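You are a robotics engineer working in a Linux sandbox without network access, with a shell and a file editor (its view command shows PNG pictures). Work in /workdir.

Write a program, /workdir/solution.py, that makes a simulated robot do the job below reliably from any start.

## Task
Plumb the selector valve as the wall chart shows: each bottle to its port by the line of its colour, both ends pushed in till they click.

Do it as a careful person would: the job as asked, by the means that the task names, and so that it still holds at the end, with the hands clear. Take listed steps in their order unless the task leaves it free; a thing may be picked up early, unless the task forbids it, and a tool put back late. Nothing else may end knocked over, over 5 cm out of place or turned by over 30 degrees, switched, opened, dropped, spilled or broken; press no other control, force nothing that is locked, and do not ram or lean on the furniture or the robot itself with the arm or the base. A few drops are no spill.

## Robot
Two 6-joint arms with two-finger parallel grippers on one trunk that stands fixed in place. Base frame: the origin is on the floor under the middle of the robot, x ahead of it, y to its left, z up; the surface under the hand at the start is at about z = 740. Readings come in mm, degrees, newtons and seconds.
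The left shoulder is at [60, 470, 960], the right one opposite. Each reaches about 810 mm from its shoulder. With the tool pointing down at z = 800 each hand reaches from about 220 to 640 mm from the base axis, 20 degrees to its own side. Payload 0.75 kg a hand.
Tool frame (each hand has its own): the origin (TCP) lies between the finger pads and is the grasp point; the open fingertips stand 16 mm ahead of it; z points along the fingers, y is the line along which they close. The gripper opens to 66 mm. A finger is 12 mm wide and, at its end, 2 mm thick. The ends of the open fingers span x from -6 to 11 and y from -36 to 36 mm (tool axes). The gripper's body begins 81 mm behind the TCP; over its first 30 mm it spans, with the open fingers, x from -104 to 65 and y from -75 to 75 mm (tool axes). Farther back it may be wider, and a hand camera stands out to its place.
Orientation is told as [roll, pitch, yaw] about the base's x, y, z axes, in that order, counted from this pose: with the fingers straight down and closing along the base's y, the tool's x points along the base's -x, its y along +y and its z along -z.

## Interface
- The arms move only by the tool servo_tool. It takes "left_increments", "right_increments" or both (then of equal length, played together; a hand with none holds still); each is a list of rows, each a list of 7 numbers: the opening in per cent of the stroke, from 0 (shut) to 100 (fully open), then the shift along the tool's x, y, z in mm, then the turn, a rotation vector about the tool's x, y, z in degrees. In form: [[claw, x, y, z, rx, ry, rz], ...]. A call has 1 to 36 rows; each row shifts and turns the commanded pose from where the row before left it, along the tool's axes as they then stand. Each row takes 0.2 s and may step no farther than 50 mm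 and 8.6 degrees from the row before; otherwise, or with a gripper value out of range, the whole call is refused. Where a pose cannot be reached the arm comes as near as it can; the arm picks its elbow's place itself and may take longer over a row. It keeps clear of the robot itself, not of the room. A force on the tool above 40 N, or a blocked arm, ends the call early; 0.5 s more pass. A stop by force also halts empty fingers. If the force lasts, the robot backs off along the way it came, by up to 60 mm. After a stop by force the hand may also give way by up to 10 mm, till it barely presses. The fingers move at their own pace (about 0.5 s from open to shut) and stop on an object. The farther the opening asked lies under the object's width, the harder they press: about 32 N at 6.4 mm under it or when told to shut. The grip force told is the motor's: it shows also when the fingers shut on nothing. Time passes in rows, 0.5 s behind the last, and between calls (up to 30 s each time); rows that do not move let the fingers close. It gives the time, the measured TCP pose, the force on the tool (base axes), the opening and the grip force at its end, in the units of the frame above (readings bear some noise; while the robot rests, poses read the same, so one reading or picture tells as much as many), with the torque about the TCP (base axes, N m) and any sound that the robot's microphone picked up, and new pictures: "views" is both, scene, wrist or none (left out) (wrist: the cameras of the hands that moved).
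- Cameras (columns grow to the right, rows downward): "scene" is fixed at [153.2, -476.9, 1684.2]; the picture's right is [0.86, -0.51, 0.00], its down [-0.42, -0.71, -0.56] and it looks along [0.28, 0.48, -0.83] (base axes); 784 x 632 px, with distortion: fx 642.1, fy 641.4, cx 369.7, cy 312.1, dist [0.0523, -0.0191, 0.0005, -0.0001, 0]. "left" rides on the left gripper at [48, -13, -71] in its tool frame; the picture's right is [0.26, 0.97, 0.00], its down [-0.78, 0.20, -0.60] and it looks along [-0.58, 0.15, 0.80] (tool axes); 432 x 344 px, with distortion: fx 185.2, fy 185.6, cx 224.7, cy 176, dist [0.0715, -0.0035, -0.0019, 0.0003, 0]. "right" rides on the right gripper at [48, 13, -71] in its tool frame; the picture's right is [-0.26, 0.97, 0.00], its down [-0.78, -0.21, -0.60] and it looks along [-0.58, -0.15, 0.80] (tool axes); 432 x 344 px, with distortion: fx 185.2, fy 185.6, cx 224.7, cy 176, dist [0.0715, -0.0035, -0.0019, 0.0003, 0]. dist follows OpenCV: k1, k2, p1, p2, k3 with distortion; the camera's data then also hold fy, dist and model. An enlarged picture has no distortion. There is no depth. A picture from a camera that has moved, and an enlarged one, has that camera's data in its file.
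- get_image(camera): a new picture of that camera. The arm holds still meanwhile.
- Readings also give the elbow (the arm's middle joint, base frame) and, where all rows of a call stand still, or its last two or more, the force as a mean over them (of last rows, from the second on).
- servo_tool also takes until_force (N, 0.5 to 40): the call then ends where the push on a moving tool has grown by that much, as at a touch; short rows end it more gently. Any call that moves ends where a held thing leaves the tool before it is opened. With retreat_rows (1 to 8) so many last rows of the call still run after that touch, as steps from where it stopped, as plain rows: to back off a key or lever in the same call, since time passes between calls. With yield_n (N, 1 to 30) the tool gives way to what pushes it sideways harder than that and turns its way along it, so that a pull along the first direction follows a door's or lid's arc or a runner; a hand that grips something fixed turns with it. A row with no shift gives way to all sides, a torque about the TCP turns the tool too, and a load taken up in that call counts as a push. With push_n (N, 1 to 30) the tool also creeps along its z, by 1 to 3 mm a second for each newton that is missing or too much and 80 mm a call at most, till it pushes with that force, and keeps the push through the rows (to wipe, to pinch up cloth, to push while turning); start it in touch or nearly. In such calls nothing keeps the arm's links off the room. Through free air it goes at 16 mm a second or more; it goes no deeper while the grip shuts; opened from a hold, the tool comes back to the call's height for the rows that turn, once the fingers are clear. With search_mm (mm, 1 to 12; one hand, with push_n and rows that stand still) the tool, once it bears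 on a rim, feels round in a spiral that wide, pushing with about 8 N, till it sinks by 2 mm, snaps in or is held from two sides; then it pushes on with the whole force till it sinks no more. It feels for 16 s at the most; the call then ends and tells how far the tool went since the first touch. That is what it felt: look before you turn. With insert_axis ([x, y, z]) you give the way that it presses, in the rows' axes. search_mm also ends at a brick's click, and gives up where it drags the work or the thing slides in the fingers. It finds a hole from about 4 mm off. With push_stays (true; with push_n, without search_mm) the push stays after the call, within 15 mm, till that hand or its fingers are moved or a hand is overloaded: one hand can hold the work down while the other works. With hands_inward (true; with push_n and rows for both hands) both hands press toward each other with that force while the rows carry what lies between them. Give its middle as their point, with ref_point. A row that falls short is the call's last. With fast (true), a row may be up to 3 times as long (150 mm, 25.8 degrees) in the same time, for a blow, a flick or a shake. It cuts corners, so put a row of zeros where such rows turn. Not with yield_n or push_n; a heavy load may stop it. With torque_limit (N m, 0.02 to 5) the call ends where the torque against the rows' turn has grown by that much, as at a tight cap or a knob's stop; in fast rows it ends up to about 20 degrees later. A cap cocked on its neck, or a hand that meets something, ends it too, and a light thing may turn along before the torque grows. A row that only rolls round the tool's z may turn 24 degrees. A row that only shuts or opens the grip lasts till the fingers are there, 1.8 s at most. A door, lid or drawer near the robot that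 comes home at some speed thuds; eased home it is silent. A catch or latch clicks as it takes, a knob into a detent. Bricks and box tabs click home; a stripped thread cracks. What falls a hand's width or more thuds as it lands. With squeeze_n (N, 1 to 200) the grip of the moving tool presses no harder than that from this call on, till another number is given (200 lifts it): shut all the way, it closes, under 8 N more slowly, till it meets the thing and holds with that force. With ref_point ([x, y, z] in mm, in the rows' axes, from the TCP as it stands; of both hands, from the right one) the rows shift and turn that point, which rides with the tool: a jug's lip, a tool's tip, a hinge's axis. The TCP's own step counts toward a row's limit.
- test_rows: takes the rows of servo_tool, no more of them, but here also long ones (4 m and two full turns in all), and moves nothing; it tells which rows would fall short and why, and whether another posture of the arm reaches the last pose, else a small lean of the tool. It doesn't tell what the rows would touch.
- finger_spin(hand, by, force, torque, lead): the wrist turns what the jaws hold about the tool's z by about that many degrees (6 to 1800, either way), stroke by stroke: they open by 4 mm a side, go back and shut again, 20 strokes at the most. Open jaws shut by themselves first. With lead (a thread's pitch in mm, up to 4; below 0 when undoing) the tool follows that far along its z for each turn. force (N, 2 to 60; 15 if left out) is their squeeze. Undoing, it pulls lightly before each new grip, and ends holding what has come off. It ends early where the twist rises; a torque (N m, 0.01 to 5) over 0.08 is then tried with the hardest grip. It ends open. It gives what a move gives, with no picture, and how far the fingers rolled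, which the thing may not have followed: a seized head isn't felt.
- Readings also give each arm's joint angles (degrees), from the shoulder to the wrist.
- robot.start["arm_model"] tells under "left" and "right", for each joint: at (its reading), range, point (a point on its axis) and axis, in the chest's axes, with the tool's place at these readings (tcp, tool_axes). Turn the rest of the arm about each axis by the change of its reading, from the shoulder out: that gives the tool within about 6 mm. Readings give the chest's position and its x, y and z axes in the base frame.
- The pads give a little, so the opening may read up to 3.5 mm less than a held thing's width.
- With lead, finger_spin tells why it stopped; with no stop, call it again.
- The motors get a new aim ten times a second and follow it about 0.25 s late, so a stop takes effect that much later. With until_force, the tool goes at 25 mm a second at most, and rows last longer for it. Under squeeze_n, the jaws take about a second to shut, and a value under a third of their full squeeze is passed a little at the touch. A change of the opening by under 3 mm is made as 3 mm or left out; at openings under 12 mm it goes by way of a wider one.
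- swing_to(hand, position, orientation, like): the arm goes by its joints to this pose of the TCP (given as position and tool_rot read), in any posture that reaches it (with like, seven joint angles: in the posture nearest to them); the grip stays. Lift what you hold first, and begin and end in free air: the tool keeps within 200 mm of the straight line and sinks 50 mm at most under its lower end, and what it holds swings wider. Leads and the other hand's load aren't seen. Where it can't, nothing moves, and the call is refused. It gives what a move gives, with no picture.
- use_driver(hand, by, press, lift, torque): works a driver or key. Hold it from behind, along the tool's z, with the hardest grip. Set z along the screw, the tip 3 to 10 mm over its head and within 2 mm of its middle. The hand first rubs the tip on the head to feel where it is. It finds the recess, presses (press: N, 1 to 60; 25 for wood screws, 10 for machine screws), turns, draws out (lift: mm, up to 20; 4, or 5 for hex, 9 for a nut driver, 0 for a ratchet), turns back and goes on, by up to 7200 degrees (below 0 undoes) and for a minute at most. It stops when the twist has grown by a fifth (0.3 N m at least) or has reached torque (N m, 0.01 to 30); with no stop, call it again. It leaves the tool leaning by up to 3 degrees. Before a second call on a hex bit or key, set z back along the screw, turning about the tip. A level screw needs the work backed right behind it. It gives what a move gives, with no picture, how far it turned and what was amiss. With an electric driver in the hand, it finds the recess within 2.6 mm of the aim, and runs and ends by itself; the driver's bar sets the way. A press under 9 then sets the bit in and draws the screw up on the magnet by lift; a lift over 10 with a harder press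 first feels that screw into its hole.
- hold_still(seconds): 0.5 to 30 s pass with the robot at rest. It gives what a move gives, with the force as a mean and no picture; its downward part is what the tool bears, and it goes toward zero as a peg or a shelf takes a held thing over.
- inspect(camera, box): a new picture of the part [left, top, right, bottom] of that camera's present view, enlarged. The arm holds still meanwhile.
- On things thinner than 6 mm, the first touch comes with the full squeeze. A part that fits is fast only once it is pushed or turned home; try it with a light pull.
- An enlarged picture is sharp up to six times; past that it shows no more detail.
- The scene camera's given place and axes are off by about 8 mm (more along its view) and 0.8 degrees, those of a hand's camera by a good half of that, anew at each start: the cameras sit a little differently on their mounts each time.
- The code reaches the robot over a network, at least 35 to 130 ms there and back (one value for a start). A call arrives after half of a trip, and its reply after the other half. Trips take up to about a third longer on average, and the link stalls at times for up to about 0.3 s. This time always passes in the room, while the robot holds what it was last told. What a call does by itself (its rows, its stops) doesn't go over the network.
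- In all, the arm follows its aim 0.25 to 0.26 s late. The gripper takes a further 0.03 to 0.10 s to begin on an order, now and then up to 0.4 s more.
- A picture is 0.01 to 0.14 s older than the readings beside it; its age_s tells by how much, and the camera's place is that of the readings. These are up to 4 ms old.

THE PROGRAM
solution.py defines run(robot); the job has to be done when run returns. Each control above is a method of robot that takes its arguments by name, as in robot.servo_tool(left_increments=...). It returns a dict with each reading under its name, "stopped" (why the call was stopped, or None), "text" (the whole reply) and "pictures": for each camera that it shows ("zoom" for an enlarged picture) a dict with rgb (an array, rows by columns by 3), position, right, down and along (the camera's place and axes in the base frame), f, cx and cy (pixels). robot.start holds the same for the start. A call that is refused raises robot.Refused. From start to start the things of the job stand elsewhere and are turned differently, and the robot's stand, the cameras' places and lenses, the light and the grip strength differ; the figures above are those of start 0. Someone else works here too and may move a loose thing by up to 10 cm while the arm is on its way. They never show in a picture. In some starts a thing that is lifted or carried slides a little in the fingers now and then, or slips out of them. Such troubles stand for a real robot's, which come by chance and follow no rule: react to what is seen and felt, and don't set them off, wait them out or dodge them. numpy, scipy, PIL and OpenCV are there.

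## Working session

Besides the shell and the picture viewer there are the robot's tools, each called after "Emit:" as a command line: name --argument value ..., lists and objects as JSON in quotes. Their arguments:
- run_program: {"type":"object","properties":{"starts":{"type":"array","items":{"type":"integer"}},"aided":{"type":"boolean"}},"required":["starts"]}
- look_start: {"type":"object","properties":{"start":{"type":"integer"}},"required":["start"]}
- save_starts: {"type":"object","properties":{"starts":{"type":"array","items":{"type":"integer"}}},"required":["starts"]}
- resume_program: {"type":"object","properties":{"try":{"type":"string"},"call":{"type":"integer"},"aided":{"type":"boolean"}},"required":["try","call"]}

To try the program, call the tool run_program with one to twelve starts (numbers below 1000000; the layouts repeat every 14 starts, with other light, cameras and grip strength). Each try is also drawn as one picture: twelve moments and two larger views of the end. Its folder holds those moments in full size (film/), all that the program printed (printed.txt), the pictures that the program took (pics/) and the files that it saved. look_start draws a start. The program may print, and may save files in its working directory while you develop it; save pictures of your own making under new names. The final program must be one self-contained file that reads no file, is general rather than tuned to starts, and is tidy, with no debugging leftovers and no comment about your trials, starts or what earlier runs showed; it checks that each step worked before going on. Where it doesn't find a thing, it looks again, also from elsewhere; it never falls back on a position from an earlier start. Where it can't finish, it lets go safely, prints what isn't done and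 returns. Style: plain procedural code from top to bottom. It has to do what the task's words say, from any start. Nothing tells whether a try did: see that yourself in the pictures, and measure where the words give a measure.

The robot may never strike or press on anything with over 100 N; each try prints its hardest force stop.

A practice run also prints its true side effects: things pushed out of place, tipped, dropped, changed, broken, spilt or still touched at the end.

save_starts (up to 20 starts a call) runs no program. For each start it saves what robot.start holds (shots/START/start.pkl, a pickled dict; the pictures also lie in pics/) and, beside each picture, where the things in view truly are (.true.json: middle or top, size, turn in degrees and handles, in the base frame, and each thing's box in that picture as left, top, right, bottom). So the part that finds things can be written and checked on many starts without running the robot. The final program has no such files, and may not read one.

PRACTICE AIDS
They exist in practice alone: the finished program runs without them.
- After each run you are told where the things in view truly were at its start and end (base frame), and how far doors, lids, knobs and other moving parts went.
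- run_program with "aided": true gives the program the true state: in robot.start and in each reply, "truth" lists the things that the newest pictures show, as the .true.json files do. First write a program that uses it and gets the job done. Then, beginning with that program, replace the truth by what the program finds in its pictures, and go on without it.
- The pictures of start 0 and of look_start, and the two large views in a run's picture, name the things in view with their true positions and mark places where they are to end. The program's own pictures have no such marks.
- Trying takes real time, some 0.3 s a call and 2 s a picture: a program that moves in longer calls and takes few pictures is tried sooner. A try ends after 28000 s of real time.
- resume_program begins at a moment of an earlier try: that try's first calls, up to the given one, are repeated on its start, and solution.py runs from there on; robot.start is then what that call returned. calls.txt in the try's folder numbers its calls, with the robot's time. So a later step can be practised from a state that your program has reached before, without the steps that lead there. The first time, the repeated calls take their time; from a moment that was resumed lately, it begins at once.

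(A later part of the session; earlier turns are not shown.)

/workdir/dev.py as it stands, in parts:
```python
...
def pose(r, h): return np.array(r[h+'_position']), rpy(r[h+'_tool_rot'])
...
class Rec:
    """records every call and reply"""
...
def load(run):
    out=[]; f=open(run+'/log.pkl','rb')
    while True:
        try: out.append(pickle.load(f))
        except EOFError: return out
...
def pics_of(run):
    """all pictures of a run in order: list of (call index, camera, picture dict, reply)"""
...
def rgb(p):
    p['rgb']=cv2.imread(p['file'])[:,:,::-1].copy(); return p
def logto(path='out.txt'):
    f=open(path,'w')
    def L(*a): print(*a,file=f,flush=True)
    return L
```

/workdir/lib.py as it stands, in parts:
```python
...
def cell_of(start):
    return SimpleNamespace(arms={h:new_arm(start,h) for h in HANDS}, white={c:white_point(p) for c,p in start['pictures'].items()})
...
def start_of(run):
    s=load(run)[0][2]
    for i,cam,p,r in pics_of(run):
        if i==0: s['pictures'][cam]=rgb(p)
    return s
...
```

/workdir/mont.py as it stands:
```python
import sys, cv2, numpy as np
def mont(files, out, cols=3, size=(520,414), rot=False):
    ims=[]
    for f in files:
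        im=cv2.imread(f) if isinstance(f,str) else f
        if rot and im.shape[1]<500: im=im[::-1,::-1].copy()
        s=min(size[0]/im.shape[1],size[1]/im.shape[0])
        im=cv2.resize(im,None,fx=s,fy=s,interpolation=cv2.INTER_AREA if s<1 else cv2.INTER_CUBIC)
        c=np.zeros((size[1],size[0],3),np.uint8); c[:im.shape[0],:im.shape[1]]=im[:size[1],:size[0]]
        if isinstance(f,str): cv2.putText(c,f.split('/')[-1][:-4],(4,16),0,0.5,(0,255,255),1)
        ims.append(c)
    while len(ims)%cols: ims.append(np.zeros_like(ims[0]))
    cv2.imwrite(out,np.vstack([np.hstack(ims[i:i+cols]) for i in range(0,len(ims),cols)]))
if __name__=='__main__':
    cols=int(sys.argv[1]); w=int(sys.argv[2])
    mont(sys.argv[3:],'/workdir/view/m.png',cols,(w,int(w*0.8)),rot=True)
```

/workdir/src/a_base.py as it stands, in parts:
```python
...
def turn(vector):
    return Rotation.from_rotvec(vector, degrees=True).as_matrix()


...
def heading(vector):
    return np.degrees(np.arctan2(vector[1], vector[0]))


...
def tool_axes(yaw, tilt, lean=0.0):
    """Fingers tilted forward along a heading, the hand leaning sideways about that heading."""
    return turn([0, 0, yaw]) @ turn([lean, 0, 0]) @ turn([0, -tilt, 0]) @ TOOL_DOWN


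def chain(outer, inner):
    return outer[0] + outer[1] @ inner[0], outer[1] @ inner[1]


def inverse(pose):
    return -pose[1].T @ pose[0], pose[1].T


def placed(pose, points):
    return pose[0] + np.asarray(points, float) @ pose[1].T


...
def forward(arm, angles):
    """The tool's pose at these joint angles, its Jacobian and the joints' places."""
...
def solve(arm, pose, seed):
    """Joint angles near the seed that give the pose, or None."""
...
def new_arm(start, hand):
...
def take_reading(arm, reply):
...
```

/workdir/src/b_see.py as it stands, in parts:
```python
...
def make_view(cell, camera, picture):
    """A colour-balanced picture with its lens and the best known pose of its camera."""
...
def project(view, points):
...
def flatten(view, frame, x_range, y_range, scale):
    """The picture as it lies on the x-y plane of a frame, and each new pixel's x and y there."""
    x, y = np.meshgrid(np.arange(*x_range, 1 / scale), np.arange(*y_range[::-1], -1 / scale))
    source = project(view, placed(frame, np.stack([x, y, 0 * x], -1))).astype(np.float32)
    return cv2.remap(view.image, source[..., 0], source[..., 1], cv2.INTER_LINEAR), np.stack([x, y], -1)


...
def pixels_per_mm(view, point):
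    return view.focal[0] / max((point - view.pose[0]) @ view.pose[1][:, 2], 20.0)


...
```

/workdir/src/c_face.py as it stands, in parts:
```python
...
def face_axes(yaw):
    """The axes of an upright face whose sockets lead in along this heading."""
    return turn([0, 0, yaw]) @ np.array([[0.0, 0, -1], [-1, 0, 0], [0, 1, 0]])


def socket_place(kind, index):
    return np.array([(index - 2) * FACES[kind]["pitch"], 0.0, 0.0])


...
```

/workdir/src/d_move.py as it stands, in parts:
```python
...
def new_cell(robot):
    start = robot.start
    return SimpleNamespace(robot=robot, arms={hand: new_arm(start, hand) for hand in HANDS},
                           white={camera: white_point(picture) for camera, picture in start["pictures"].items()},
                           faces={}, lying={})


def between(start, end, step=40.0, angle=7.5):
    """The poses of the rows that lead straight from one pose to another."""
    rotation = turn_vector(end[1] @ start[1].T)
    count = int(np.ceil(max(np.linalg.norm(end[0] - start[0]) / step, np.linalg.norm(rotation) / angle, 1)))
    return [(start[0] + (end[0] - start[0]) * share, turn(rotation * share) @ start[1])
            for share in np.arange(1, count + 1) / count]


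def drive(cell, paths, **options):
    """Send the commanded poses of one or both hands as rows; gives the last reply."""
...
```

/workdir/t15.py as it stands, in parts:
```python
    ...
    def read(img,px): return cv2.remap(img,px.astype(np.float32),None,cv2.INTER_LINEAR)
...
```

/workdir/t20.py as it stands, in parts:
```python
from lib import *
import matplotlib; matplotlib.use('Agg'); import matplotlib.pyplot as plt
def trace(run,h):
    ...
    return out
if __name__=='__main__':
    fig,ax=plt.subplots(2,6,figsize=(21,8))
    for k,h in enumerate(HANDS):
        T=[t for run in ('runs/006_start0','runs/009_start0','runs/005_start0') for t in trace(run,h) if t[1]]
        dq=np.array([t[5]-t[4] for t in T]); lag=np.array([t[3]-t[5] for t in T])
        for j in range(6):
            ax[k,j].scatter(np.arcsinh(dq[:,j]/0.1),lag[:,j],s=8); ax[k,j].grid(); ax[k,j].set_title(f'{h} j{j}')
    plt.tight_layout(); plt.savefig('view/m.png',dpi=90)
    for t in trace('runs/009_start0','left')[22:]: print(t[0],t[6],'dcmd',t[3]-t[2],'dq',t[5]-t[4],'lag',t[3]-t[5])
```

```bash
cd /workdir; cat >> mont.py <<'EOF'
def scatter(x,y,title='',size=(330,330)):
    im=np.full((size[1],size[0],3),255,np.uint8); x=np.asarray(x); y=np.asarray(y)
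    lo=np.array([x.min(),y.min()]); hi=np.array([x.max(),y.max()]); sp=np.maximum(hi-lo,1e-6)
    P=lambda a,b:(int(15+(a-lo[0])/sp[0]*(size[0]-30)),int(size[1]-15-(b-lo[1])/sp[1]*(size[1]-45)))
    cv2.line(im,P(lo[0],0),P(hi[0],0),(180,180,180)); cv2.line(im,P(0,lo[1]),P(0,hi[1]),(180,180,180))
    for a,b in zip(x,y): cv2.circle(im,P(a,b),2,(200,0,0),-1)
    cv2.putText(im,f'{title} x[{lo[0]:.1f},{hi[0]:.1f}] y[{lo[1]:.2f},{hi[1]:.2f}]',(3,14),0,0.42,(0,0,0),1)
    return im
EOF
python3 - <<'EOF'
s=open('/workdir/mont.py').read()
a=s.index("if __name__"); b=s.index("def scatter")
open('/workdir/mont.py','w').write(s[:a]+s[b:]+s[a:b])
s=open('/workdir/t20.py').read()
s=s.replace("import matplotlib; matplotlib.use('Agg'); import matplotlib.pyplot as plt","from mont import *").replace("fig,ax=plt.subplots(2,6,figsize=(21,8))","ims=[]")
s=s.replace("ax[k,j].scatter(np.arcsinh(dq[:,j]/0.1),lag[:,j],s=8); ax[k,j].grid(); ax[k,j].set_title(f'{h} j{j}')","ims.append(scatter(np.arcsinh(dq[:,j]/0.1),lag[:,j],f'{h} j{j}'))").replace("plt.tight_layout(); plt.savefig('view/m.png',dpi=90)","mont(ims,'view/m.png',6,(330,330))")
open('/workdir/t20.py','w').write(s)
EOF
rm -f view/m.png; python3 t20.py
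```

```text
31 28.7 dcmd [-0.2  -1.71  0.6  -0.28 -0.45 -0.42] dq [-0.26 -1.71  0.53  0.05 -0.48 -1.08] lag [-0.05 -1.72  0.67 -0.61 -0.42  0.24]
34 29.9 dcmd [-1.    3.93 -0.15 -0.68 -2.35  1.16] dq [-0.99  1.24  0.18 -0.72 -2.37  1.05] lag [-0.05  0.97  0.34 -0.57 -0.4   0.35]
35 30.9 dcmd [-0.12  0.97  0.55 -0.57 -0.4   0.35] dq [-0.24  0.91  0.53 -0.69 -0.64  0.41] lag [ 0.07  1.03  0.36 -0.45 -0.17  0.28]
38 32.1 dcmd [-1.07  2.45 -0.06 -1.09 -3.37  1.44] dq [-0.87  2.46 -0.14 -0.65 -2.7   0.98] lag [-0.13  1.01  0.44 -0.89 -0.83  0.74]
39 33.1 dcmd [-0.2   1.01  0.55 -0.89 -0.83  0.74] dq [-0.07  0.96  0.33 -1.21 -1.12  1.08] lag [-0.26  1.07  0.66 -0.58 -0.54  0.4 ]
40 34.1 dcmd [-0.06  0.06  0.11  0.99  1.03 -0.7 ] dq [ 0.    0.04 -0.02  0.04  0.18 -0.36] lag [-0.32  1.09  0.8   0.37  0.3   0.06]
41 35.1 dcmd [-0.06  0.02  0.14  0.27  0.1   0.02] dq [-0.06  0.01 -0.02  0.14  0.11 -0.05] lag [-0.33  1.1   0.96  0.5   0.29  0.13]
42 36.1 dcmd [-0.01  0.01  0.16  0.13 -0.01  0.08] dq [ 0.   -0.03  0.11 -0.03 -0.01  0.14] lag [-0.34  1.13  1.01  0.66  0.29  0.07]
43 37.1 dcmd [-0.01  0.04  0.05  0.16 -0.   -0.08] dq [-0.14  0.29  0.18  1.03  0.24 -0.49] lag [-0.22  0.88  0.87 -0.2   0.04  0.48]
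44 38.3 dcmd [ 0.49 -2.53 -1.31 -0.86 -0.58  0.42] dq [ 0.02 -0.06 -0.12 -0.42 -0.51  0.53] lag [ 0.25 -1.59 -0.32 -0.65 -0.03  0.36]
45 39.3 dcmd [ 0.1  -0.19 -0.02 -0.45  0.5  -0.15] dq [ 0.26 -0.03 -0.12 -0.49  0.56 -0.  ] lag [ 0.1  -1.75 -0.21 -0.61 -0.1   0.22]
48 40.5 dcmd [-0.25  3.21  0.74 -0.33 -1.83  1.24] dq [-0.03 -0.03  0.15 -0.82 -1.34  1.21] lag [-0.13  1.48  0.39 -0.12 -0.59  0.25]
49 41.5 dcmd [-0.2   1.48  0.55 -0.14 -0.59  0.27] dq [-0.12  1.66  0.16 -0.13 -1.14  0.09] lag [-0.22  1.31  0.77 -0.13 -0.05  0.43]
50 42.7 dcmd [-0.02 -2.88  0.22  0.01  0.79  0.16] dq [ 0.07 -0.22  0.52  0.18  0.17  0.09] lag [-0.3  -1.35  0.48 -0.31  0.58  0.5 ]
51 43.7 dcmd [-0.09  0.34 -1.07 -0.18  0.38  0.07] dq [-0.02  0.09 -0.2   0.12  0.53  0.11] lag [-0.37 -1.1  -0.39 -0.61  0.43  0.46]
52 44.7 dcmd [-0.07 -0.08 -0.09 -0.3  -0.4  -0.05] dq [-0.1  -0.04 -0.34  0.14  0.15 -0.01] lag [-0.34 -1.14 -0.14 -1.05 -0.12  0.41]
55 45.9 dcmd [ 0.61  3.92  0.95 -1.16 -2.68  2.47] dq [ 0.52  1.52  0.18 -1.91 -2.21  2.53] lag [-0.25  1.26  0.63 -0.3  -0.59  0.35]
56 46.8 dcmd [-0.25  1.26  0.63 -0.3  -0.59  0.35] dq [-0.44  1.7   1.05 -0.19 -1.38  0.47] lag [-0.07  0.81  0.21 -0.4   0.2   0.24]
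57 48.0 dcmd [ 0.4  -2.66 -0.93 -0.11  0.79 -0.14] dq [ 0.2  -0.33 -0.15 -0.27  0.91  0.02] lag [ 0.14 -1.51 -0.57 -0.24  0.08  0.07]
58 49.0 dcmd [-0.02 -0.11 -0.27  0.31 -0.21 -0.16] dq [ 0.05 -0.11 -0.29  0.4   0.05  0.03] lag [ 0.07 -1.51 -0.56 -0.33 -0.18 -0.12]
59 50.0 dcmd [-0.21 -0.    0.04 -0.24 -0.23 -0.17] dq [-0.04 -0.05 -0.12 -0.16 -0.36 -0.18] lag [-0.1  -1.47 -0.4  -0.4  -0.04 -0.1 ]
60 51.0 dcmd [-0.02  0.35  1.08 -0.08  0.34  0.02] dq [ 0.02 -0.07  0.13 -0.13  0.08 -0.05] lag [-0.14 -1.04  0.55 -0.35  0.22 -0.03]
61 52.0 dcmd [-0.05  1.76  0.    0.07  0.11  0.08] dq [-0.01 -0.03  0.07  0.06  0.21 -0.29] lag [-0.18  0.75  0.48 -0.34  0.12  0.34]
62 53.0 dcmd [-0.03  0.15 -0.32 -0.01 -0.15  0.36] dq [-0.01  0.07  0.06 -0.07 -0.    0.45] lag [-0.2   0.83  0.1  -0.28 -0.03  0.25]
```

View /workdir/view/m.png

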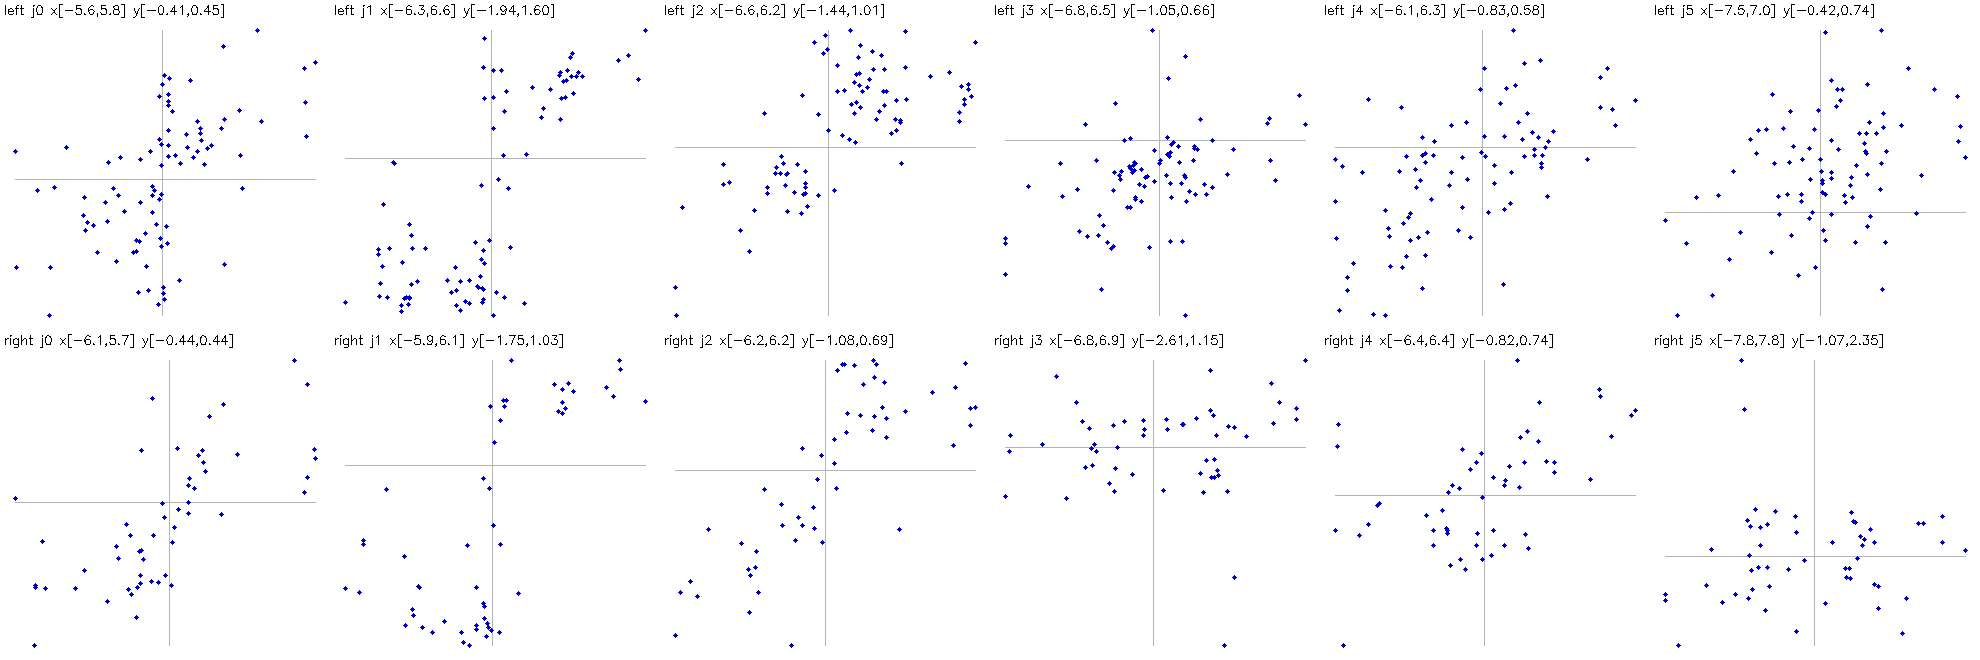

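```bash
cd /workdir; cat > solution.py <<'EOF'
import sys; sys.path.insert(0,'/workdir')
from lib import *
from dev import logto
def run(robot):
    robot=Rec(robot); L=logto(); cell=new_cell(robot)
    h='left'; a=cell.arms[h]
    P=(np.array([400,150,860.]),tool_axes(20,25))
    for d in (np.array([1.0,0,0]),np.array([0,0,-1.0])):
      for mode in ('plain','roll2','roll5'):
        drive(cell,{h:between(a.aim,(P[0]-40*d,P[1]))}); drive(cell,{h:between(a.aim,P,8)+[P]})
        p0=a.pose[0].copy(); L(mode,d,'lag',a.aim[0]-p0)
        for k in range(14):
            g=(a.aim[0]+0.4*d,a.aim[1]); w={'plain':0,'roll2':2,'roll5':5}[mode]
            drive(cell,{h:[(g[0],g[1]@turn([0,0,w])),g,g]})
            L('  %.1f'%(0.4*k+0.4),a.pose[0]-p0,solve(a,a.aim,a.angles)-a.angles)
EOF
```

```text
(no output)
```

Emit:
run_program --starts '[0]' --aided true

```text
start 0: the program ran to its end; ended at 117 s after 96 calls; force stops 0; side effects: none; picture: runs/010_start0/film.png
truly, at the start (base frame, mm): green line middle [237.0, 9.0, 743.0]; green connector middle [227.0, 250.0, 747.0], turned -2.0 degrees; red line middle [272.0, -30.0, 743.0]; red connector middle [261.0, 210.0, 747.0], turned -10.0 degrees; red connector middle [283.0, -271.0, 747.0], turned -3.0 degrees; purple line middle [327.0, -22.0, 743.0]; purple connector middle [325.0, 219.0, 747.0], turned -7.0 degrees; purple connector middle [328.0, -263.0, 747.0], turned -4.0 degrees; yellow line middle [358.0, -55.0, 743.0]; yellow connector middle [356.0, 186.0, 747.0], turned -7.0 degrees; yellow connector middle [359.0, -295.0, 747.0], turned -6.0 degrees; blue line middle [395.0, -23.0, 743.0]; blue connector middle [392.0, 218.0, 747.0], turned -5.0 degrees; blue connector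 middle [397.0, -263.0, 747.0], turned -6.0 degrees; bottle station middle [538.0, 138.0, 826.0], turned -62.0 degrees; selector valve middle [601.0, -161.0, 797.0], turned -83.0 degrees
truly, at the end (base frame, mm): green line middle [237.0, 9.0, 743.0]; green connector middle [227.0, 250.0, 747.0], turned -2.0 degrees; red line middle [272.0, -30.0, 743.0]; red connector middle [261.0, 210.0, 747.0], turned -10.0 degrees; red connector middle [283.0, -271.0, 747.0], turned -3.0 degrees; purple line middle [327.0, -22.0, 743.0]; purple connector middle [325.0, 219.0, 747.0], turned -7.0 degrees; purple connector middle [328.0, -263.0, 747.0], turned -4.0 degrees; yellow line middle [358.0, -55.0, 743.0]; yellow connector middle [356.0, 186.0, 747.0], turned -7.0 degrees; yellow connector middle [359.0, -295.0, 747.0], turned -6.0 degrees; blue line middle [395.0, -23.0, 743.0]; blue connector middle [392.0, 218.0, 747.0], turned -5.0 degrees; blue connector middle [397.0, -263.0, 747.0], turned -6.0 degrees; bottle station middle [538.0, 138.0, 826.0], turned -62.0 degrees; selector valve middle [601.0, -161.0, 797.0], turned -83.0 degrees
```

```bash
cd /workdir; cat runs/010_start0/out.txt
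```

```text
plain [1. 0. 0.] lag [ 2.2 -0.5 -3.2]
  0.4 [ 0.3 -0.3  0.1] [-0.19  0.72 -0.5  -0.08 -0.   -0.31]
  0.8 [ 0.5 -0.4  0.2] [-0.25  0.79 -0.62  0.07  0.12 -0.47]
  1.2 [ 2.2 -0.1  0.5] [-0.04  0.76 -0.47 -0.1   0.15 -0.04]
  1.6 [ 2.4 -0.3  0.6] [-0.08  0.76 -0.45 -0.11  0.12 -0.06]
  2.0 [ 2.9 -0.1  0.7] [-0.06  0.77 -0.44 -0.12  0.07 -0.12]
  2.4 [ 3.1 -0.3  0.8] [-0.12  0.82 -0.55  0.03  0.18 -0.28]
  2.8 [ 3.8 -0.2  0.8] [-0.09  0.78 -0.47  0.01  0.11 -0.14]
  3.2 [ 4.  -0.4  0.6] [-0.08  0.78 -0.49 -0.1   0.19 -0.16]
  3.6 [ 4.3 -0.7  0.7] [-0.15  0.76 -0.47  0.02  0.15 -0.3 ]
  4.0 [ 4.4 -0.7  0.9] [-0.17  0.83 -0.54  0.02  0.19 -0.24]
  4.4 [ 5.2 -0.5  0.1] [-0.09  0.69 -0.44 -0.09  0.16 -0.11]
  4.8 [ 5.6 -0.5  0.2] [-0.09  0.7  -0.44 -0.09  0.15 -0.1 ]
  5.2 [ 5.4 -0.6  0.4] [-0.15  0.79 -0.56 -0.08  0.2  -0.27]
  5.6 [ 5.6 -0.7  0.5] [-0.18  0.81 -0.56 -0.09  0.18 -0.29]
roll2 [1. 0. 0.] lag [ 2.7 -2.5 -2.8]
  0.4 [ 1.2 -0.5  0. ] [-0.05  0.85 -0.87  0.13  0.25 -0.22]
  0.8 [ 2.3 -2.6  0.6] [-0.09  0.6  -0.27 -0.12 -0.03  0.12]
  1.2 [ 2.4 -3.   0.6] [-0.15  0.6  -0.27 -0.12 -0.01  0.16]
  1.6 [ 2.7 -2.9  0.6] [-0.16  0.62 -0.3  -0.12 -0.02  0.33]
  2.0 [ 2.8 -3.   0.6] [-0.15  0.66 -0.34 -0.24  0.04  0.32]
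  2.4 [ 3.8 -2.3  0.5] [-0.03  0.66 -0.36 -0.23  0.07  0.32]
  2.8 [ 4.1 -2.3  0.6] [-0.09  0.68 -0.39 -0.1   0.05  0.37]
  3.2 [ 4.3 -2.4  0.6] [-0.12  0.67 -0.38 -0.1   0.    0.07]
  3.6 [ 4.5 -2.2  0.3] [-0.12  0.68 -0.48 -0.07  0.07  0.02]
  4.0 [ 4.6 -2.5  0.3] [-0.17  0.72 -0.54 -0.07  0.16  0.14]
  4.4 [ 4.7 -2.7  0.4] [-0.17  0.73 -0.5  -0.21  0.11  0.24]
  4.8 [ 5.  -2.7  0.3] [-0.19  0.72 -0.51 -0.2   0.11  0.4 ]
  5.2 [ 5.4 -2.9  0.3] [-0.19  0.73 -0.52 -0.2   0.17  0.3 ]
  5.6 [ 6.5 -2.2  0.2] [-0.07  0.74 -0.56 -0.19  0.25  0.4 ]
roll5 [1. 0. 0.] lag [ 3. -2. -2.]
  0.4 [ 0.8 -1.  -0.4] [-0.11  0.71 -0.84 -0.07  0.4  -0.01]
  0.8 [ 1.7 -0.9 -0.2] [-0.08  0.72 -0.84  0.05  0.45  0.03]
  1.2 [ 2.3 -1.3  0.7] [-0.06  0.71 -0.59 -0.17  0.19  0.37]
  1.6 [ 2.6 -1.5  0.8] [-0.12  0.74 -0.64 -0.03  0.25  0.13]
  2.0 [ 3.4 -1.5  0.7] [-0.09  0.79 -0.79  0.13  0.53 -0.43]
  2.4 [ 3.4 -1.3  0.4] [-0.1   0.75 -0.74  0.    0.38  0.18]
  2.8 [ 3.8 -1.   0.5] [-0.13  0.74 -0.74  0.13  0.26 -0.38]
  3.2 [ 3.9 -1.4  0.3] [-0.16  0.8  -0.9   0.16  0.54 -0.01]
  3.6 [ 4.  -1.6  0.3] [-0.17  0.82 -0.89  0.03  0.53 -0.11]
  4.0 [ 4.1 -1.3  0.2] [-0.19  0.81 -0.9   0.04  0.43  0.04]
  4.4 [ 5.  -1.   0.1] [-0.08  0.78 -0.84 -0.1   0.42 -0.03]
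  4.8 [ 5.8 -0.9  0.3] [-0.1   0.79 -0.87  0.16  0.46  0.05]
  5.2 [ 6.2 -1.4  0.3] [-0.09  0.78 -0.84  0.02  0.55 -0.02]
  5.6 [ 6.2 -1.1  0.2] [-0.1   0.72 -0.72 -0.13  0.26 -0.01]
plain [ 0.  0. -1.] lag [ 0.   0.1 -6.3]
  0.4 [-0.2  0.2 -2.2] [ 0.03  0.82 -0.43 -0.01  0.3  -0.17]
  0.8 [-0.5  0.3 -3.4] [-0.    0.75 -0.49  0.04  0.34 -0.19]
  1.2 [-0.6  0.4 -3.6] [-0.    0.79 -0.52  0.03  0.33 -0.18]
  1.6 [-0.7  0.4 -3.9] [-0.01  0.81 -0.53  0.03  0.32 -0.19]
  2.0 [-0.4  0.3 -4.3] [ 0.02  0.8  -0.51  0.03  0.38 -0.25]
  2.4 [-0.5  0.4 -4.6] [ 0.01  0.8  -0.49  0.02  0.3  -0.15]
  2.8 [-0.6  0.4 -4.7] [-0.    0.85 -0.49  0.01  0.27 -0.14]
  3.2 [-0.7  0.1 -6. ] [-0.03  0.78 -0.58  0.07  0.49 -0.26]
  3.6 [-0.7  0.2 -6.3] [-0.02  0.8  -0.6   0.07  0.49 -0.25]
  4.0 [-0.8  0.2 -6.5] [-0.04  0.78 -0.52  0.04  0.33 -0.23]
  4.4 [-0.6  0.  -6.7] [-0.04  0.76 -0.43  0.02  0.28 -0.18]
  4.8 [-0.6  0.  -7. ] [-0.04  0.77 -0.43  0.01  0.26 -0.17]
  5.2 [-0.6  0.  -7.8] [-0.06  0.78 -0.57  0.2   0.47 -0.36]
  5.6 [-0.6 -0.1 -8.1] [-0.03  0.77 -0.51  0.05  0.43 -0.22]
roll2 [ 0.  0. -1.] lag [-0.1  1.1 -5.5]
  0.4 [-0.5  0.3 -2.1] [-0.04  0.75 -0.47  0.04  0.55 -0.12]
  0.8 [-0.5  0.5 -2.5] [-0.07  0.75 -0.51  0.18  0.53 -0.34]
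  1.2 [-0.8  0.5 -4.1] [-0.08  0.57 -0.43  0.08  0.44 -0.07]
  1.6 [-0.9  0.2 -4.5] [-0.06  0.61 -0.47 -0.03  0.58 -0.34]
  2.0 [-0.8  0.8 -5.6] [-0.02  0.51 -0.46 -0.01  0.5  -0.08]
  2.4 [-0.7  0.6 -5.9] [-0.01  0.55 -0.5  -0.    0.62 -0.26]
  2.8 [-0.7  0.7 -7. ] [-0.03  0.54 -0.68  0.2   0.88 -0.48]
  3.2 [-1.4  1.4 -7.1] [-0.04  0.62 -0.72  0.05  0.64 -0.38]
  3.6 [-1.4  1.3 -7.4] [-0.05  0.62 -0.69  0.05  0.61 -0.37]
  4.0 [-0.2  1.4 -7.2] [-0.02  0.61 -0.64  0.41  0.64 -0.64]
  4.4 [-1.2  0.9 -8.2] [-0.05  0.59 -0.63  0.03  0.66  0.01]
  4.8 [-1.6  1.9 -9.8] [-0.07  0.4  -0.58  0.07  0.33 -0.18]
  5.2 [-0.9  1.3 -9.9] [-0.04  0.44 -0.62  0.21  0.63 -0.24]
  5.6 [ -0.8   0.3 -10.1] [-0.08  0.44 -0.57  0.2   0.79 -0.43]
roll5 [ 0.  0. -1.] lag [ 0.1  1.2 -3.9]
  0.4 [-0.3 -0.1 -1.5] [-0.08  0.56 -0.37  0.07  0.57 -0.31]
  0.8 [-0.1  0.2 -2.1] [-0.03  0.6  -0.48  0.11  0.73 -0.59]
  1.2 [ 0.   0.5 -2.4] [-0.01  0.57 -0.41  0.08  0.57 -0.17]
  1.6 [-0.7  0.4 -3. ] [-0.04  0.65 -0.56 -0.02  0.7   0.01]
  2.0 [-0.3  0.1 -3.8] [-0.05  0.6  -0.6   0.15  0.91 -0.5 ]
  2.4 [-1.   0.7 -5. ] [-0.08  0.47 -0.51  0.03  0.56 -0.2 ]
  2.8 [-0.9  1.1 -5.4] [-0.03  0.57 -0.69  0.07  0.77 -0.38]
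  3.2 [-0.6  0.8 -5.5] [ 0.    0.61 -0.7   0.06  0.91 -0.43]
  3.6 [-0.9  0.8 -6.2] [-0.04  0.56 -0.68  0.07  0.82 -0.49]
  4.0 [-1.   0.9 -6.4] [-0.05  0.58 -0.68  0.05  0.76 -0.11]
  4.4 [-0.3  1.2 -6.8] [-0.04  0.52 -0.63  0.32  0.7  -0.64]
  4.8 [-0.2  0.9 -7. ] [-0.05  0.52 -0.59  0.31  0.72 -0.71]
  5.2 [-0.6  0.8 -8.2] [-0.06  0.45 -0.61  0.21  0.77 -0.34]
  5.6 [-0.4 -0.1 -8.5] [-0.12  0.43 -0.59  0.35  0.94 -0.48]
```

```bash
cd /workdir; cat > t21.py <<'EOF'
from lib import *
from mont import mont
run='runs/006_start0'
s=start_of(run); cell=cell_of(s); cell.arms['right'].tip_shift=np.array([-7.19,-3.34,3.19])
ims=[]
for i,cam,p,r in pics_of(run)[-3:]:
    v=make_view(cell,'right',rgb(p)); a=cell.arms['left']; take_reading(a,r)
    side=len(ims)<2
    fr=(a.pose[0],a.pose[1]@(np.array([[-1,0,0],[0,0,1],[0,-1,0.]]) if side else np.array([[0,0,1],[1,0,0],[0,-1,0.]])))
    im,grid=flatten(v,fr,(-140,140),(-50,260),2.2); im=np.clip(im*1.8,0,255).astype(np.uint8)[:,:,::-1].copy()
    for x in range(-120,140,20):
        c=int((x+140)*2.2); cv2.line(im,(c,0),(c,2000),(0,200,255) if x==0 else (0,120,0),1); cv2.putText(im,str(x),(c-12,12),0,0.35,(0,0,255))
    for y in range(-40,260,20):
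        c=int((260-y)*2.2); cv2.line(im,(0,c),(2000,c),(0,200,255) if y==0 else (0,120,0),1); cv2.putText(im,str(y),(0,c),0,0.35,(0,0,255))
    ims.append(im); print(v.pose[0],a.pose[0])
cv2.imwrite('view/m.png',np.hstack(ims))
EOF
rm -f view/m.png; python3 t21.py
```

```text
[ 319.11 -200.56  938.32] [331.6 128.1 880.2]
[ 319.11 -200.66  938.32] [331.6 128.1 880.2]
[ 319.72 -200.07  939.23] [331.  129.  878.8]
```

View /workdir/view/m.png

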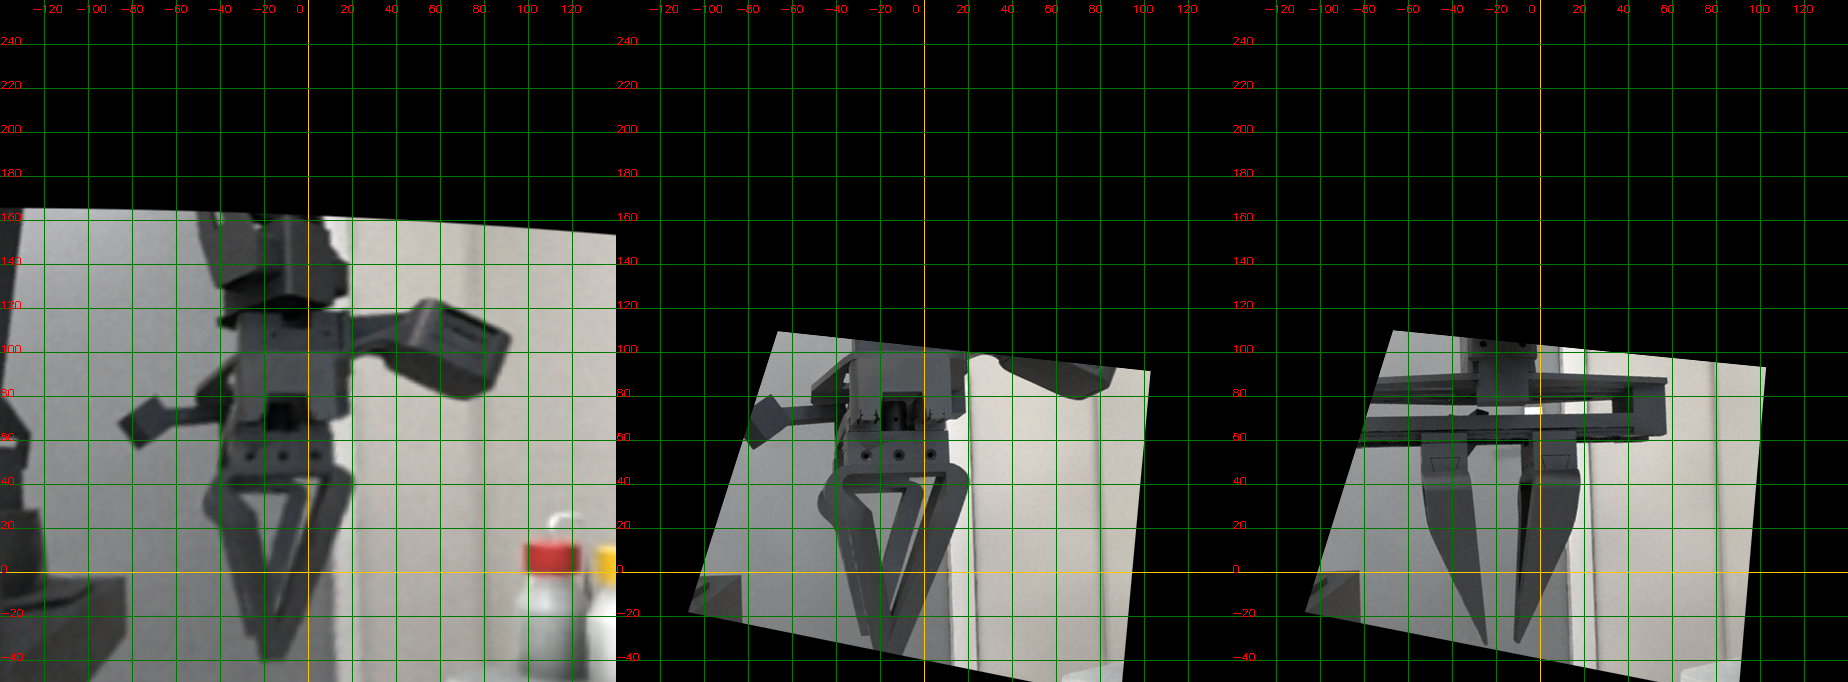

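```bash
cd /workdir; cat > t22.py <<'EOF'
from lib import *
import json
def truth(k):
    T={}
    for cam in ('scene','left','right'):
        for x in json.load(open(f'shots/{k}/pics/000_{cam}.true.json'))['things']: T[(x['name'],tuple(x['centre']))]=x
    return list(T.values())
def faces_of(T):
    F={}
    for x in T:
        for kind,n in (('station','bottle station'),('valve','selector valve')):
            if x['name']==n:
                yaw=(x['yaw']+90+90)%180-90; A=face_axes(yaw); F[kind]=(np.array([*x['centre'][:2],772])+50*A[:,2],A)
    return F
PORT=dict(red=1,yellow=0,green=3,blue=4,purple=2)
def margin(a,pose):
    seed=np.array([45,35,80,0,60,45+SIDE[a.hand]*heading(-pose[1][:,0])]); q=solve(a,pose,seed)
    if q is None: return -99,None
    return min((q-a.limits[:,0]).min(),(a.limits[:,1]-q).min()),q
if __name__=='__main__':
  for k in range(14):
    s=pickle.load(open(f'shots/{k}/start.pkl','rb')); T=truth(k); F=faces_of(T); A={h:new_arm(s,h) for h in HANDS}
    print('start',k,{n:(f[0][:2].round(),round(heading(-f[1][:,2]))) for n,f in F.items()})
    out=[]
    for h,kind in (('left','station'),('right','valve')):
        row=[]
        for i in range(5):
            f=F[kind]; yaw=heading(-f[1][:,2]); res=[]
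            for lean in (0,15,30):
                R=tool_axes(yaw,25,-SIDE[h]*lean); p=placed(f,socket_place(kind,i)+[0,0,10])-R@[1.3,0,13]
                res.append(round(margin(A[h],(p,R))[0]))
            row.append(res)
        out.append(row)
    print('   ',out[0],out[1])
    d=[np.linalg.norm(placed(F['station'],socket_place('station',i)+[0,0,36])-placed(F['valve'],socket_place('valve',PORT[c])+[0,0,36])) for i,c in enumerate(HUES)]
    row=[]
    for x in sorted(T,key=lambda x:(x['centre'][1]<0,x['centre'][0])):
        if 'connector' in x['name']:
            h='left' if x['centre'][1]>0 else 'right'; yaw=90*SIDE[h]+(x['yaw']+90)%180-90; R=tool_axes(yaw,25); c=np.array(x['centre'])
            f=F['station' if h=='left' else 'valve']; rel=chain(inverse(f),(c,np.eye(3)))[0]
            row.append(f"{x['name'][0]}{c[0]:.0f},{c[1]:.0f}:{margin(A[h],(c-R@[1.3,0,13],R))[0]:.0f}"+(f"[{rel[0]:.0f},{rel[2]:.0f}]" if rel[2]<90 else ''))
    print('   ',np.round(d),' '.join(row))
EOF
python3 t22.py
```

```text
start 0 {'station': (array([494., 115.]), 28), 'valve': (array([ 551., -167.]), 7)}
    [[36, 41, -10], [29, 35, 14], [20, 28, 32], [9, 20, 25], [-99, 8, 17]] [[19, 24, 25], [24, 27, 28], [28, 30, 30], [31, 33, 32], [33, 34, 33]]
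    [328. 235. 318. 315. 181.] g227,250:14 r261,210:21 p325,219:26 y356,186:28[-128,88] b392,218:27[-139,41] r283,-271:18 p328,-263:22 y359,-295:25 b397,-263:28
start 1 {'station': (array([495., 140.]), 9)}Traceback (most recent call last):
  File "/workdir/t22.py", line 28, in <module>
    f=F[kind]; yaw=heading(-f[1][:,2]); res=[]
      ~^^^^^^
KeyError: 'valve'
```

```bash
cd /workdir; python3 - <<'EOF'
s=open('t22.py').read()
s=s.replace("    print('start',k","    if len(F)<2: print('start',k,'missing',F.keys()); F.setdefault('valve',(np.array([520,-150,772.]),face_axes(0))); F.setdefault('station',(np.array([520,150,772.]),face_axes(0)))\n    print('start',k")
open('t22.py','w').write(s)
EOF
python3 t22.py | sed 's/array//g'
```

```text
start 0 {'station': (([494., 115.]), 28), 'valve': (([ 551., -167.]), 7)}
    [[36, 41, -10], [29, 35, 14], [20, 28, 32], [9, 20, 25], [-99, 8, 17]] [[19, 24, 25], [24, 27, 28], [28, 30, 30], [31, 33, 32], [33, 34, 33]]
    [328. 235. 318. 315. 181.] g227,250:14 r261,210:21 p325,219:26 y356,186:28[-128,88] b392,218:27[-139,41] r283,-271:18 p328,-263:22 y359,-295:25 b397,-263:28
start 1 missing dict_keys(['station'])
start 1 {'station': (([495., 140.]), 9), 'valve': (([ 520., -150.]), 0)}
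    [[39, 43, 39], [34, 38, 39], [29, 34, 35], [22, 28, 31], [12, 21, 25]] [[17, 24, 26], [24, 28, 30], [29, 32, 33], [33, 36, 36], [36, 39, 38]]
    [342. 248. 329. 324. 186.] g222,234:14 r273,276:24 p306,281:25 y348,201:27 b446,229:23[-95,34] g225,-248:9 r266,-205:13 p305,-200:17 y361,-280:25 b416,-252:26
start 2 missing dict_keys(['station'])
start 2 {'station': (([538., 218.]), -1), 'valve': (([ 520., -150.]), 0)}
    [[39, 40, 38], [36, 38, 37], [33, 35, 35], [28, 32, 32], [23, 28, 29]] [[17, 24, 26], [24, 28, 30], [29, 32, 33], [33, 36, 36], [36, 39, 38]]
    [425. 331. 413. 407. 269.] g230,304:17 r267,322:22 p325,260:31 y364,338:30 b437,270:25 g202,-177:3 r285,-160:16 b345,-165:11 p438,-186:15[36,82] y461,-133:6[-17,59]
start 3 missing dict_keys(['valve'])
start 3 {'valve': (([479., -55.]), -11), 'station': (([520., 150.]), 0)}
    [[37, 39, 38], [33, 36, 36], [29, 32, 33], [23, 28, 30], [15, 22, 25]] [[-99, 9, 17], [8, 19, 24], [18, 26, 29], [26, 32, 34], [32, 37, 38]]
    [257. 164. 247. 242. 107.] g225,289:16 r264,323:23 p302,347:26 y340,316:30 b385,352:35 g200,-192:3 r249,-159:10 p301,-134:15 y343,-165:20 b399,-130:13[88,64]
start 4 {'valve': (([ 502., -159.]), -11), 'station': (([531., 127.]), -9)}
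    [[33, 35, 33], [30, 32, 32], [26, 30, 30], [21, 26, 27], [15, 21, 23]] [[16, 24, 27], [24, 29, 32], [30, 34, 36], [35, 39, 32], [39, 42, 37]]
    [342. 249. 330. 324. 187.] g195,217:9 r279,186:24 p324,250:31 y362,221:31 b460,186:17[-47,79] r252,-295:13 p264,-228:11 y354,-261:23 b418,-294:28[148,57]
start 5 missing dict_keys(['valve'])
start 5 {'valve': (([ 511., -160.]), -7), 'station': (([520., 150.]), 0)}
    [[37, 39, 38], [33, 36, 36], [29, 33, 33], [23, 28, 30], [15, 22, 25]] [[17, 24, 27], [24, 29, 31], [29, 34, 35], [34, 38, 38], [38, 41, 41]]
    [362. 268. 349. 343. 206.] r261,197:13 g269,269:19 p365,277:32 y414,214:24 b428,278:29 g277,-213:12 r332,-280:28 p377,-204:26 y406,-267:30 b420,-204:21[55,85]
start 6 missing dict_keys(['station'])
start 6 {'station': (([520.,  74.]), -2), 'valve': (([ 520., -150.]), 0)}
    [[31, 34, 34], [26, 30, 31], [20, 25, 27], [11, 19, 23], [-99, 11, 16]] [[17, 24, 26], [24, 28, 30], [29, 32, 33], [33, 36, 36], [36, 39, 38]]
    [281. 187. 269. 263. 125.] g258,214:21 r324,138:26 p363,176:26 y409,181:22 b459,139:8[-63,63] g258,-266:15 r333,-337:28 p378,-306:29 y409,-301:30 b453,-343:29[193,67]
start 7 missing dict_keys(['station'])
start 7 {'station': (([460., 236.]), 0), 'valve': (([ 520., -150.]), 0)}
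    [[48, 49, 46], [46, 47, 45], [42, 45, 44], [38, 41, 41], [34, 37, 38]] [[18, 24, 26], [24, 29, 30], [29, 33, 33], [33, 36, 36], [36, 39, 38]]
    [446. 353. 434. 428. 292.] g232,291:16 r282,353:25 p313,315:27 y349,312:31 b392,325:36[-89,68] g235,-190:8 r281,-129:13 p310,-166:17 y342,-169:19 b384,-157:19
start 8 missing dict_keys(['valve'])
start 8 {'valve': (([527., -79.]), 4), 'station': (([520., 150.]), 0)}
    [[37, 39, 38], [33, 36, 36], [29, 32, 33], [23, 28, 30], [15, 22, 25]] [[3, 14, 18], [13, 20, 23], [20, 25, 27], [25, 29, 30], [29, 32, 33]]
    [288. 194. 276. 270. 132.] g233,296:16 r256,367:21 p318,282:28 y358,353:33 b469,380:32[-230,51] g238,-186:9 r274,-115:14 p305,-199:17 y365,-128:17 b444,-101:-99[16,84]
start 9 missing dict_keys(['station'])
start 9 {'station': (([519., 135.]), 11), 'valve': (([ 520., -150.]), 0)}
    [[36, 40, 40], [31, 36, 37], [25, 30, 33], [17, 24, 28], [4, 16, 21]] [[17, 24, 26], [24, 28, 30], [29, 32, 33], [33, 36, 36], [36, 39, 38]]
    [333. 240. 323. 318. 181.] g200,205:9 r265,194:21 p296,209:22 y359,231:31 b452,179:18[-56,57] g242,-275:14 r287,-287:19 p326,-271:23 y359,-251:22 b392,-299:24
start 10 missing dict_keys(['valve'])
start 10 {'valve': (([ 506., -216.]), -22), 'station': (([520., 150.]), 0)}
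    [[37, 39, 38], [33, 36, 36], [29, 32, 33], [23, 28, 30], [15, 22, 25]] [[19, 26, 30], [26, 32, 35], [32, 37, -12], [37, 42, 43], [42, 46, -64]]
    [412. 322. 395. 387. 253.] g220,139:13 r285,153:26 p329,199:27 y359,181:27 b394,134:17 g224,-342:11 r263,-328:15 p330,-283:22 y359,-301:24 b388,-347:29[165,60]
start 11 missing dict_keys(['valve'])
start 11 {'valve': (([ 562., -223.]), 3), 'station': (([520., 150.]), 0)}
    [[37, 39, 38], [33, 36, 36], [29, 32, 33], [23, 28, 30], [15, 22, 25]] [[23, 27, 28], [27, 30, 30], [30, 33, 32], [33, 35, 34], [35, 36, 34]]
    [432. 339. 421. 415. 278.] g295,146:18 r372,170:25 p415,154:17 y443,230:23[-80,77] b489,137:-1[13,31] g328,-334:24 r378,-312:28 p423,-328:32 y466,-251:21 b502,-345:23[119,66]
start 12 missing dict_keys(['valve'])
start 12 {'valve': (([523., -75.]), 0), 'station': (([520., 150.]), 0)}
    [[37, 39, 38], [33, 36, 36], [29, 32, 33], [23, 28, 30], [15, 22, 25]] [[-5, 12, 17], [11, 19, 23], [19, 25, 27], [25, 29, 31], [30, 33, 34]]
    [281. 187. 269. 263. 125.] g249,308:16 r313,295:28 p354,347:31 y405,314:35 b475,377:32[-227,45] g291,-171:16 r339,-186:22 p379,-134:17 y409,-168:18 b432,-102:-2
start 13 missing dict_keys(['station'])
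start 13 {'station': (([442., 182.]), -3), 'valve': (([ 520., -150.]), 0)}
    [[47, 48, 46], [44, 46, 45], [40, 43, 42], [35, 39, 40], [30, 35, 36]] [[17, 24, 26], [24, 28, 30], [29, 32, 33], [33, 36, 36], [36, 39, 38]]
    [396. 305. 385. 380. 248.] g223,293:13 r285,290:25 p329,257:28 y359,281:32[-95,88] b398,283:33[-99,49] g248,-188:11 r282,-192:14 p324,-224:20 y359,-201:21 b398,-199:23
```

```bash
cd /workdir; cat > t23.py <<'EOF'
from lib import *
obs=pickle.load(open('obs.pkl','rb')); s=start_of('runs/006_start0')
for kind,O in obs.items():
    h='left' if kind=='station' else 'right'; arm=new_arm(s,h)
    O=sorted([o for o in O if len(o[2])>=4],key=lambda o:(o[0].name[:3]!='006',o[0].name))
    for drift in (0.3,):
        x=np.r_[np.zeros(9),O[0][1][0][:2],772,heading(-O[0][1][1][:,2])]
        cov=np.diag(np.r_[1,1,1.5,2.5,2.5,2.5,0.7,0.7,0.7,50,50,4,20]**2)
        for v,face,models,seen in O:
            q=solve(arm,v.tool,v.q); cam=chain(inverse(v.tool),v.pose); ppm=pixels_per_mm(v,face[0])
            def err(x):
                R=turn(x[6:9]); w=SimpleNamespace(**vars(v)); w.pose=chain(forward(arm,q+x[:6])[0],(TIP+R@(cam[0]-TIP),R@cam[1]))
                return (project(w,placed((x[9:12],face_axes(x[12])),models))-seen)/ppm
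            W=np.linalg.cholesky(np.linalg.inv(cov+np.diag(np.r_[[0.05]*6,0,0,0,[drift]*3,0.05]**2))).T
            inn=err(x); x0=x
            fit=least_squares(lambda y:np.r_[err(y).ravel()/0.15,W@(y-x0)],x0); x=fit.x; cov=np.linalg.inv(fit.jac.T@fit.jac)
            print(v.name,len(models),'innov',inn.mean(0),'rms',err(x).std().round(2),x)
        print(np.sqrt(np.diag(cov)))
EOF
python3 t23.py
```

```text
006/006_zoom 10 innov [  3.7  -13.45] rms 0.04 [ -0.06   1.01   1.04  -0.6   -3.94   3.62   0.39  -0.65  -0.29 508.22 104.59 777.42  25.22]
006/013_zoom 4 innov [-6.2   2.37] rms 0.13 [ -0.07  -0.75   1.9   -0.37  -4.32   3.46  -0.54  -0.27  -0.21 505.08 107.88 784.41  25.67]
006/017_zoom 4 innov [-2.1   1.93] rms 0.12 [ -0.06  -0.57   0.8    0.49  -3.28   3.3   -0.23  -0.1   -0.13 503.37 106.8  784.94  26.4 ]
006/031_zoom 4 innov [ 0.99 -1.2 ] rms 0.1 [  0.04  -0.42   0.97   0.22  -3.18   4.12  -0.3    0.07  -0.17 503.4  108.55 783.66  27.02]
006/035_zoom 6 innov [ 4.29 -3.65] rms 0.09 [  0.36  -0.21   0.48   1.8   -3.5    3.29  -0.86  -0.45  -0.12 499.27 101.5  782.75  26.75]
006/045_zoom 4 innov [-2.13  0.04] rms 0.1 [  0.22  -0.2    0.32   2.36  -3.61   3.07  -0.81  -0.79  -0.12 498.97 102.62 781.38  27.04]
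006/051_zoom 7 innov [-0.06 -1.13] rms 0.17 [  0.46  -0.32   0.51   2.2   -3.8    3.16  -0.94  -0.93  -0.14 499.18 102.12 781.72  26.86]
003/003_zoom 5 innov [ 2.22 -2.64] rms 0.54 [  0.8   -0.12   0.05   2.64  -3.58   2.87  -1.15  -1.1   -0.13 498.44  98.73 782.32  26.6 ]
003/006_zoom 8 innov [ 0.13 -0.13] rms 0.33 [  0.95  -0.13   0.16   2.42  -3.76   3.04  -1.27  -1.09  -0.17 498.27  97.7  783.01  26.51]
009/008_zoom 10 innov [1.06 2.54] rms 0.18 [  0.9    0.    -0.47   2.09  -2.76   2.47  -0.98  -0.76  -0.3  498.42  98.14 786.38  26.43]
009/038_zoom 4 innov [-2.69  2.19] rms 0.17 [  0.76  -0.23  -0.38   2.06  -3.04   2.66  -1.13  -0.73  -0.28 498.19  99.14 785.36  26.52]
009/042_zoom 4 innov [0.28 0.46] rms 0.13 [  0.75  -0.24  -0.39   2.05  -3.03   2.65  -1.12  -0.77  -0.28 498.09  98.82 785.48  26.43]
009/053_left 5 innov [0.35 1.06] rms 0.15 [  0.68  -0.25  -0.39   2.05  -2.99   2.66  -1.12  -0.78  -0.28 497.96  98.71 785.28  26.42]
009/061_left 4 innov [0.02 0.73] rms 0.08 [  0.71  -0.29  -0.4    2.06  -3.     2.64  -1.08  -0.78  -0.28 497.86  98.01 785.11  26.41]
[0.94 0.18 0.18 0.17 0.23 0.7  0.19 0.13 0.67 6.08 7.21 1.37 0.96]
006/060_zoom 10 innov [ -2.78 -12.4 ] rms 0.04 [  -0.03    0.97    1.14   -1.15   -2.37    2.28   -0.21   -0.56    0.18  562.46 -145.12  776.39   10.66]
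006/070_zoom 6 innov [ 7.36 12.73] rms 0.04 [   0.16    1.04   -3.23    4.5     1.85   -1.15    0.48   -1.74   -0.08  557.28 -150.78  786.33    7.62]
006/081_zoom 4 innov [-0.19 -0.24] rms 0.04 [   0.13    0.86   -3.03    4.46    2.02   -1.32    0.19   -1.7    -0.08  557.13 -151.87  786.65    7.92]
006/095_zoom 6 innov [1.41 0.88] rms 0.1 [   0.16    0.52   -3.01    4.31    2.18   -1.86   -0.08   -1.6    -0.09  556.61 -152.11  789.21    8.47]
006/101_zoom 7 innov [-3.54 -6.4 ] rms 0.14 [   2.26    0.84   -2.77    4.09    0.29   -1.14    1.62   -1.62    0.01  544.5  -128.52  787.71   10.46]
006/112_zoom 7 innov [-0.68  0.96] rms 0.06 [   2.9     0.69   -2.74    3.78    0.25   -1.06    1.71   -1.4     0.06  541.43 -122.45  788.12   10.89]
006/115_zoom 8 innov [ 0.27 -0.25] rms 0.07 [   2.94    0.55   -2.72    3.78    0.34   -1.01    1.7    -1.35    0.04  541.84 -122.3   788.67   11.03]
003/039_zoom 7 innov [-3.67 -3.15] rms 0.11 [   2.61    0.28   -2.25    3.89    0.45   -1.01    1.82   -1.34    0.06  543.13 -125.48  790.08   10.63]
003/042_zoom 7 innov [-0.12 -0.18] rms 0.09 [   2.62    0.2    -2.23    3.89    0.46   -1.05    1.84   -1.38    0.07  543.38 -125.33  790.74   10.64]
003/52_right 4 innov [2.73 2.12] rms 0.18 [   2.6    -0.14   -2.38    3.85    0.57   -0.89    1.91   -1.15   -0.01  541.9  -126.83  792.93   10.47]
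[0.69 0.19 0.21 0.16 0.14 0.7  0.14 0.12 0.67 4.19 5.88 1.46 0.7 ]
```

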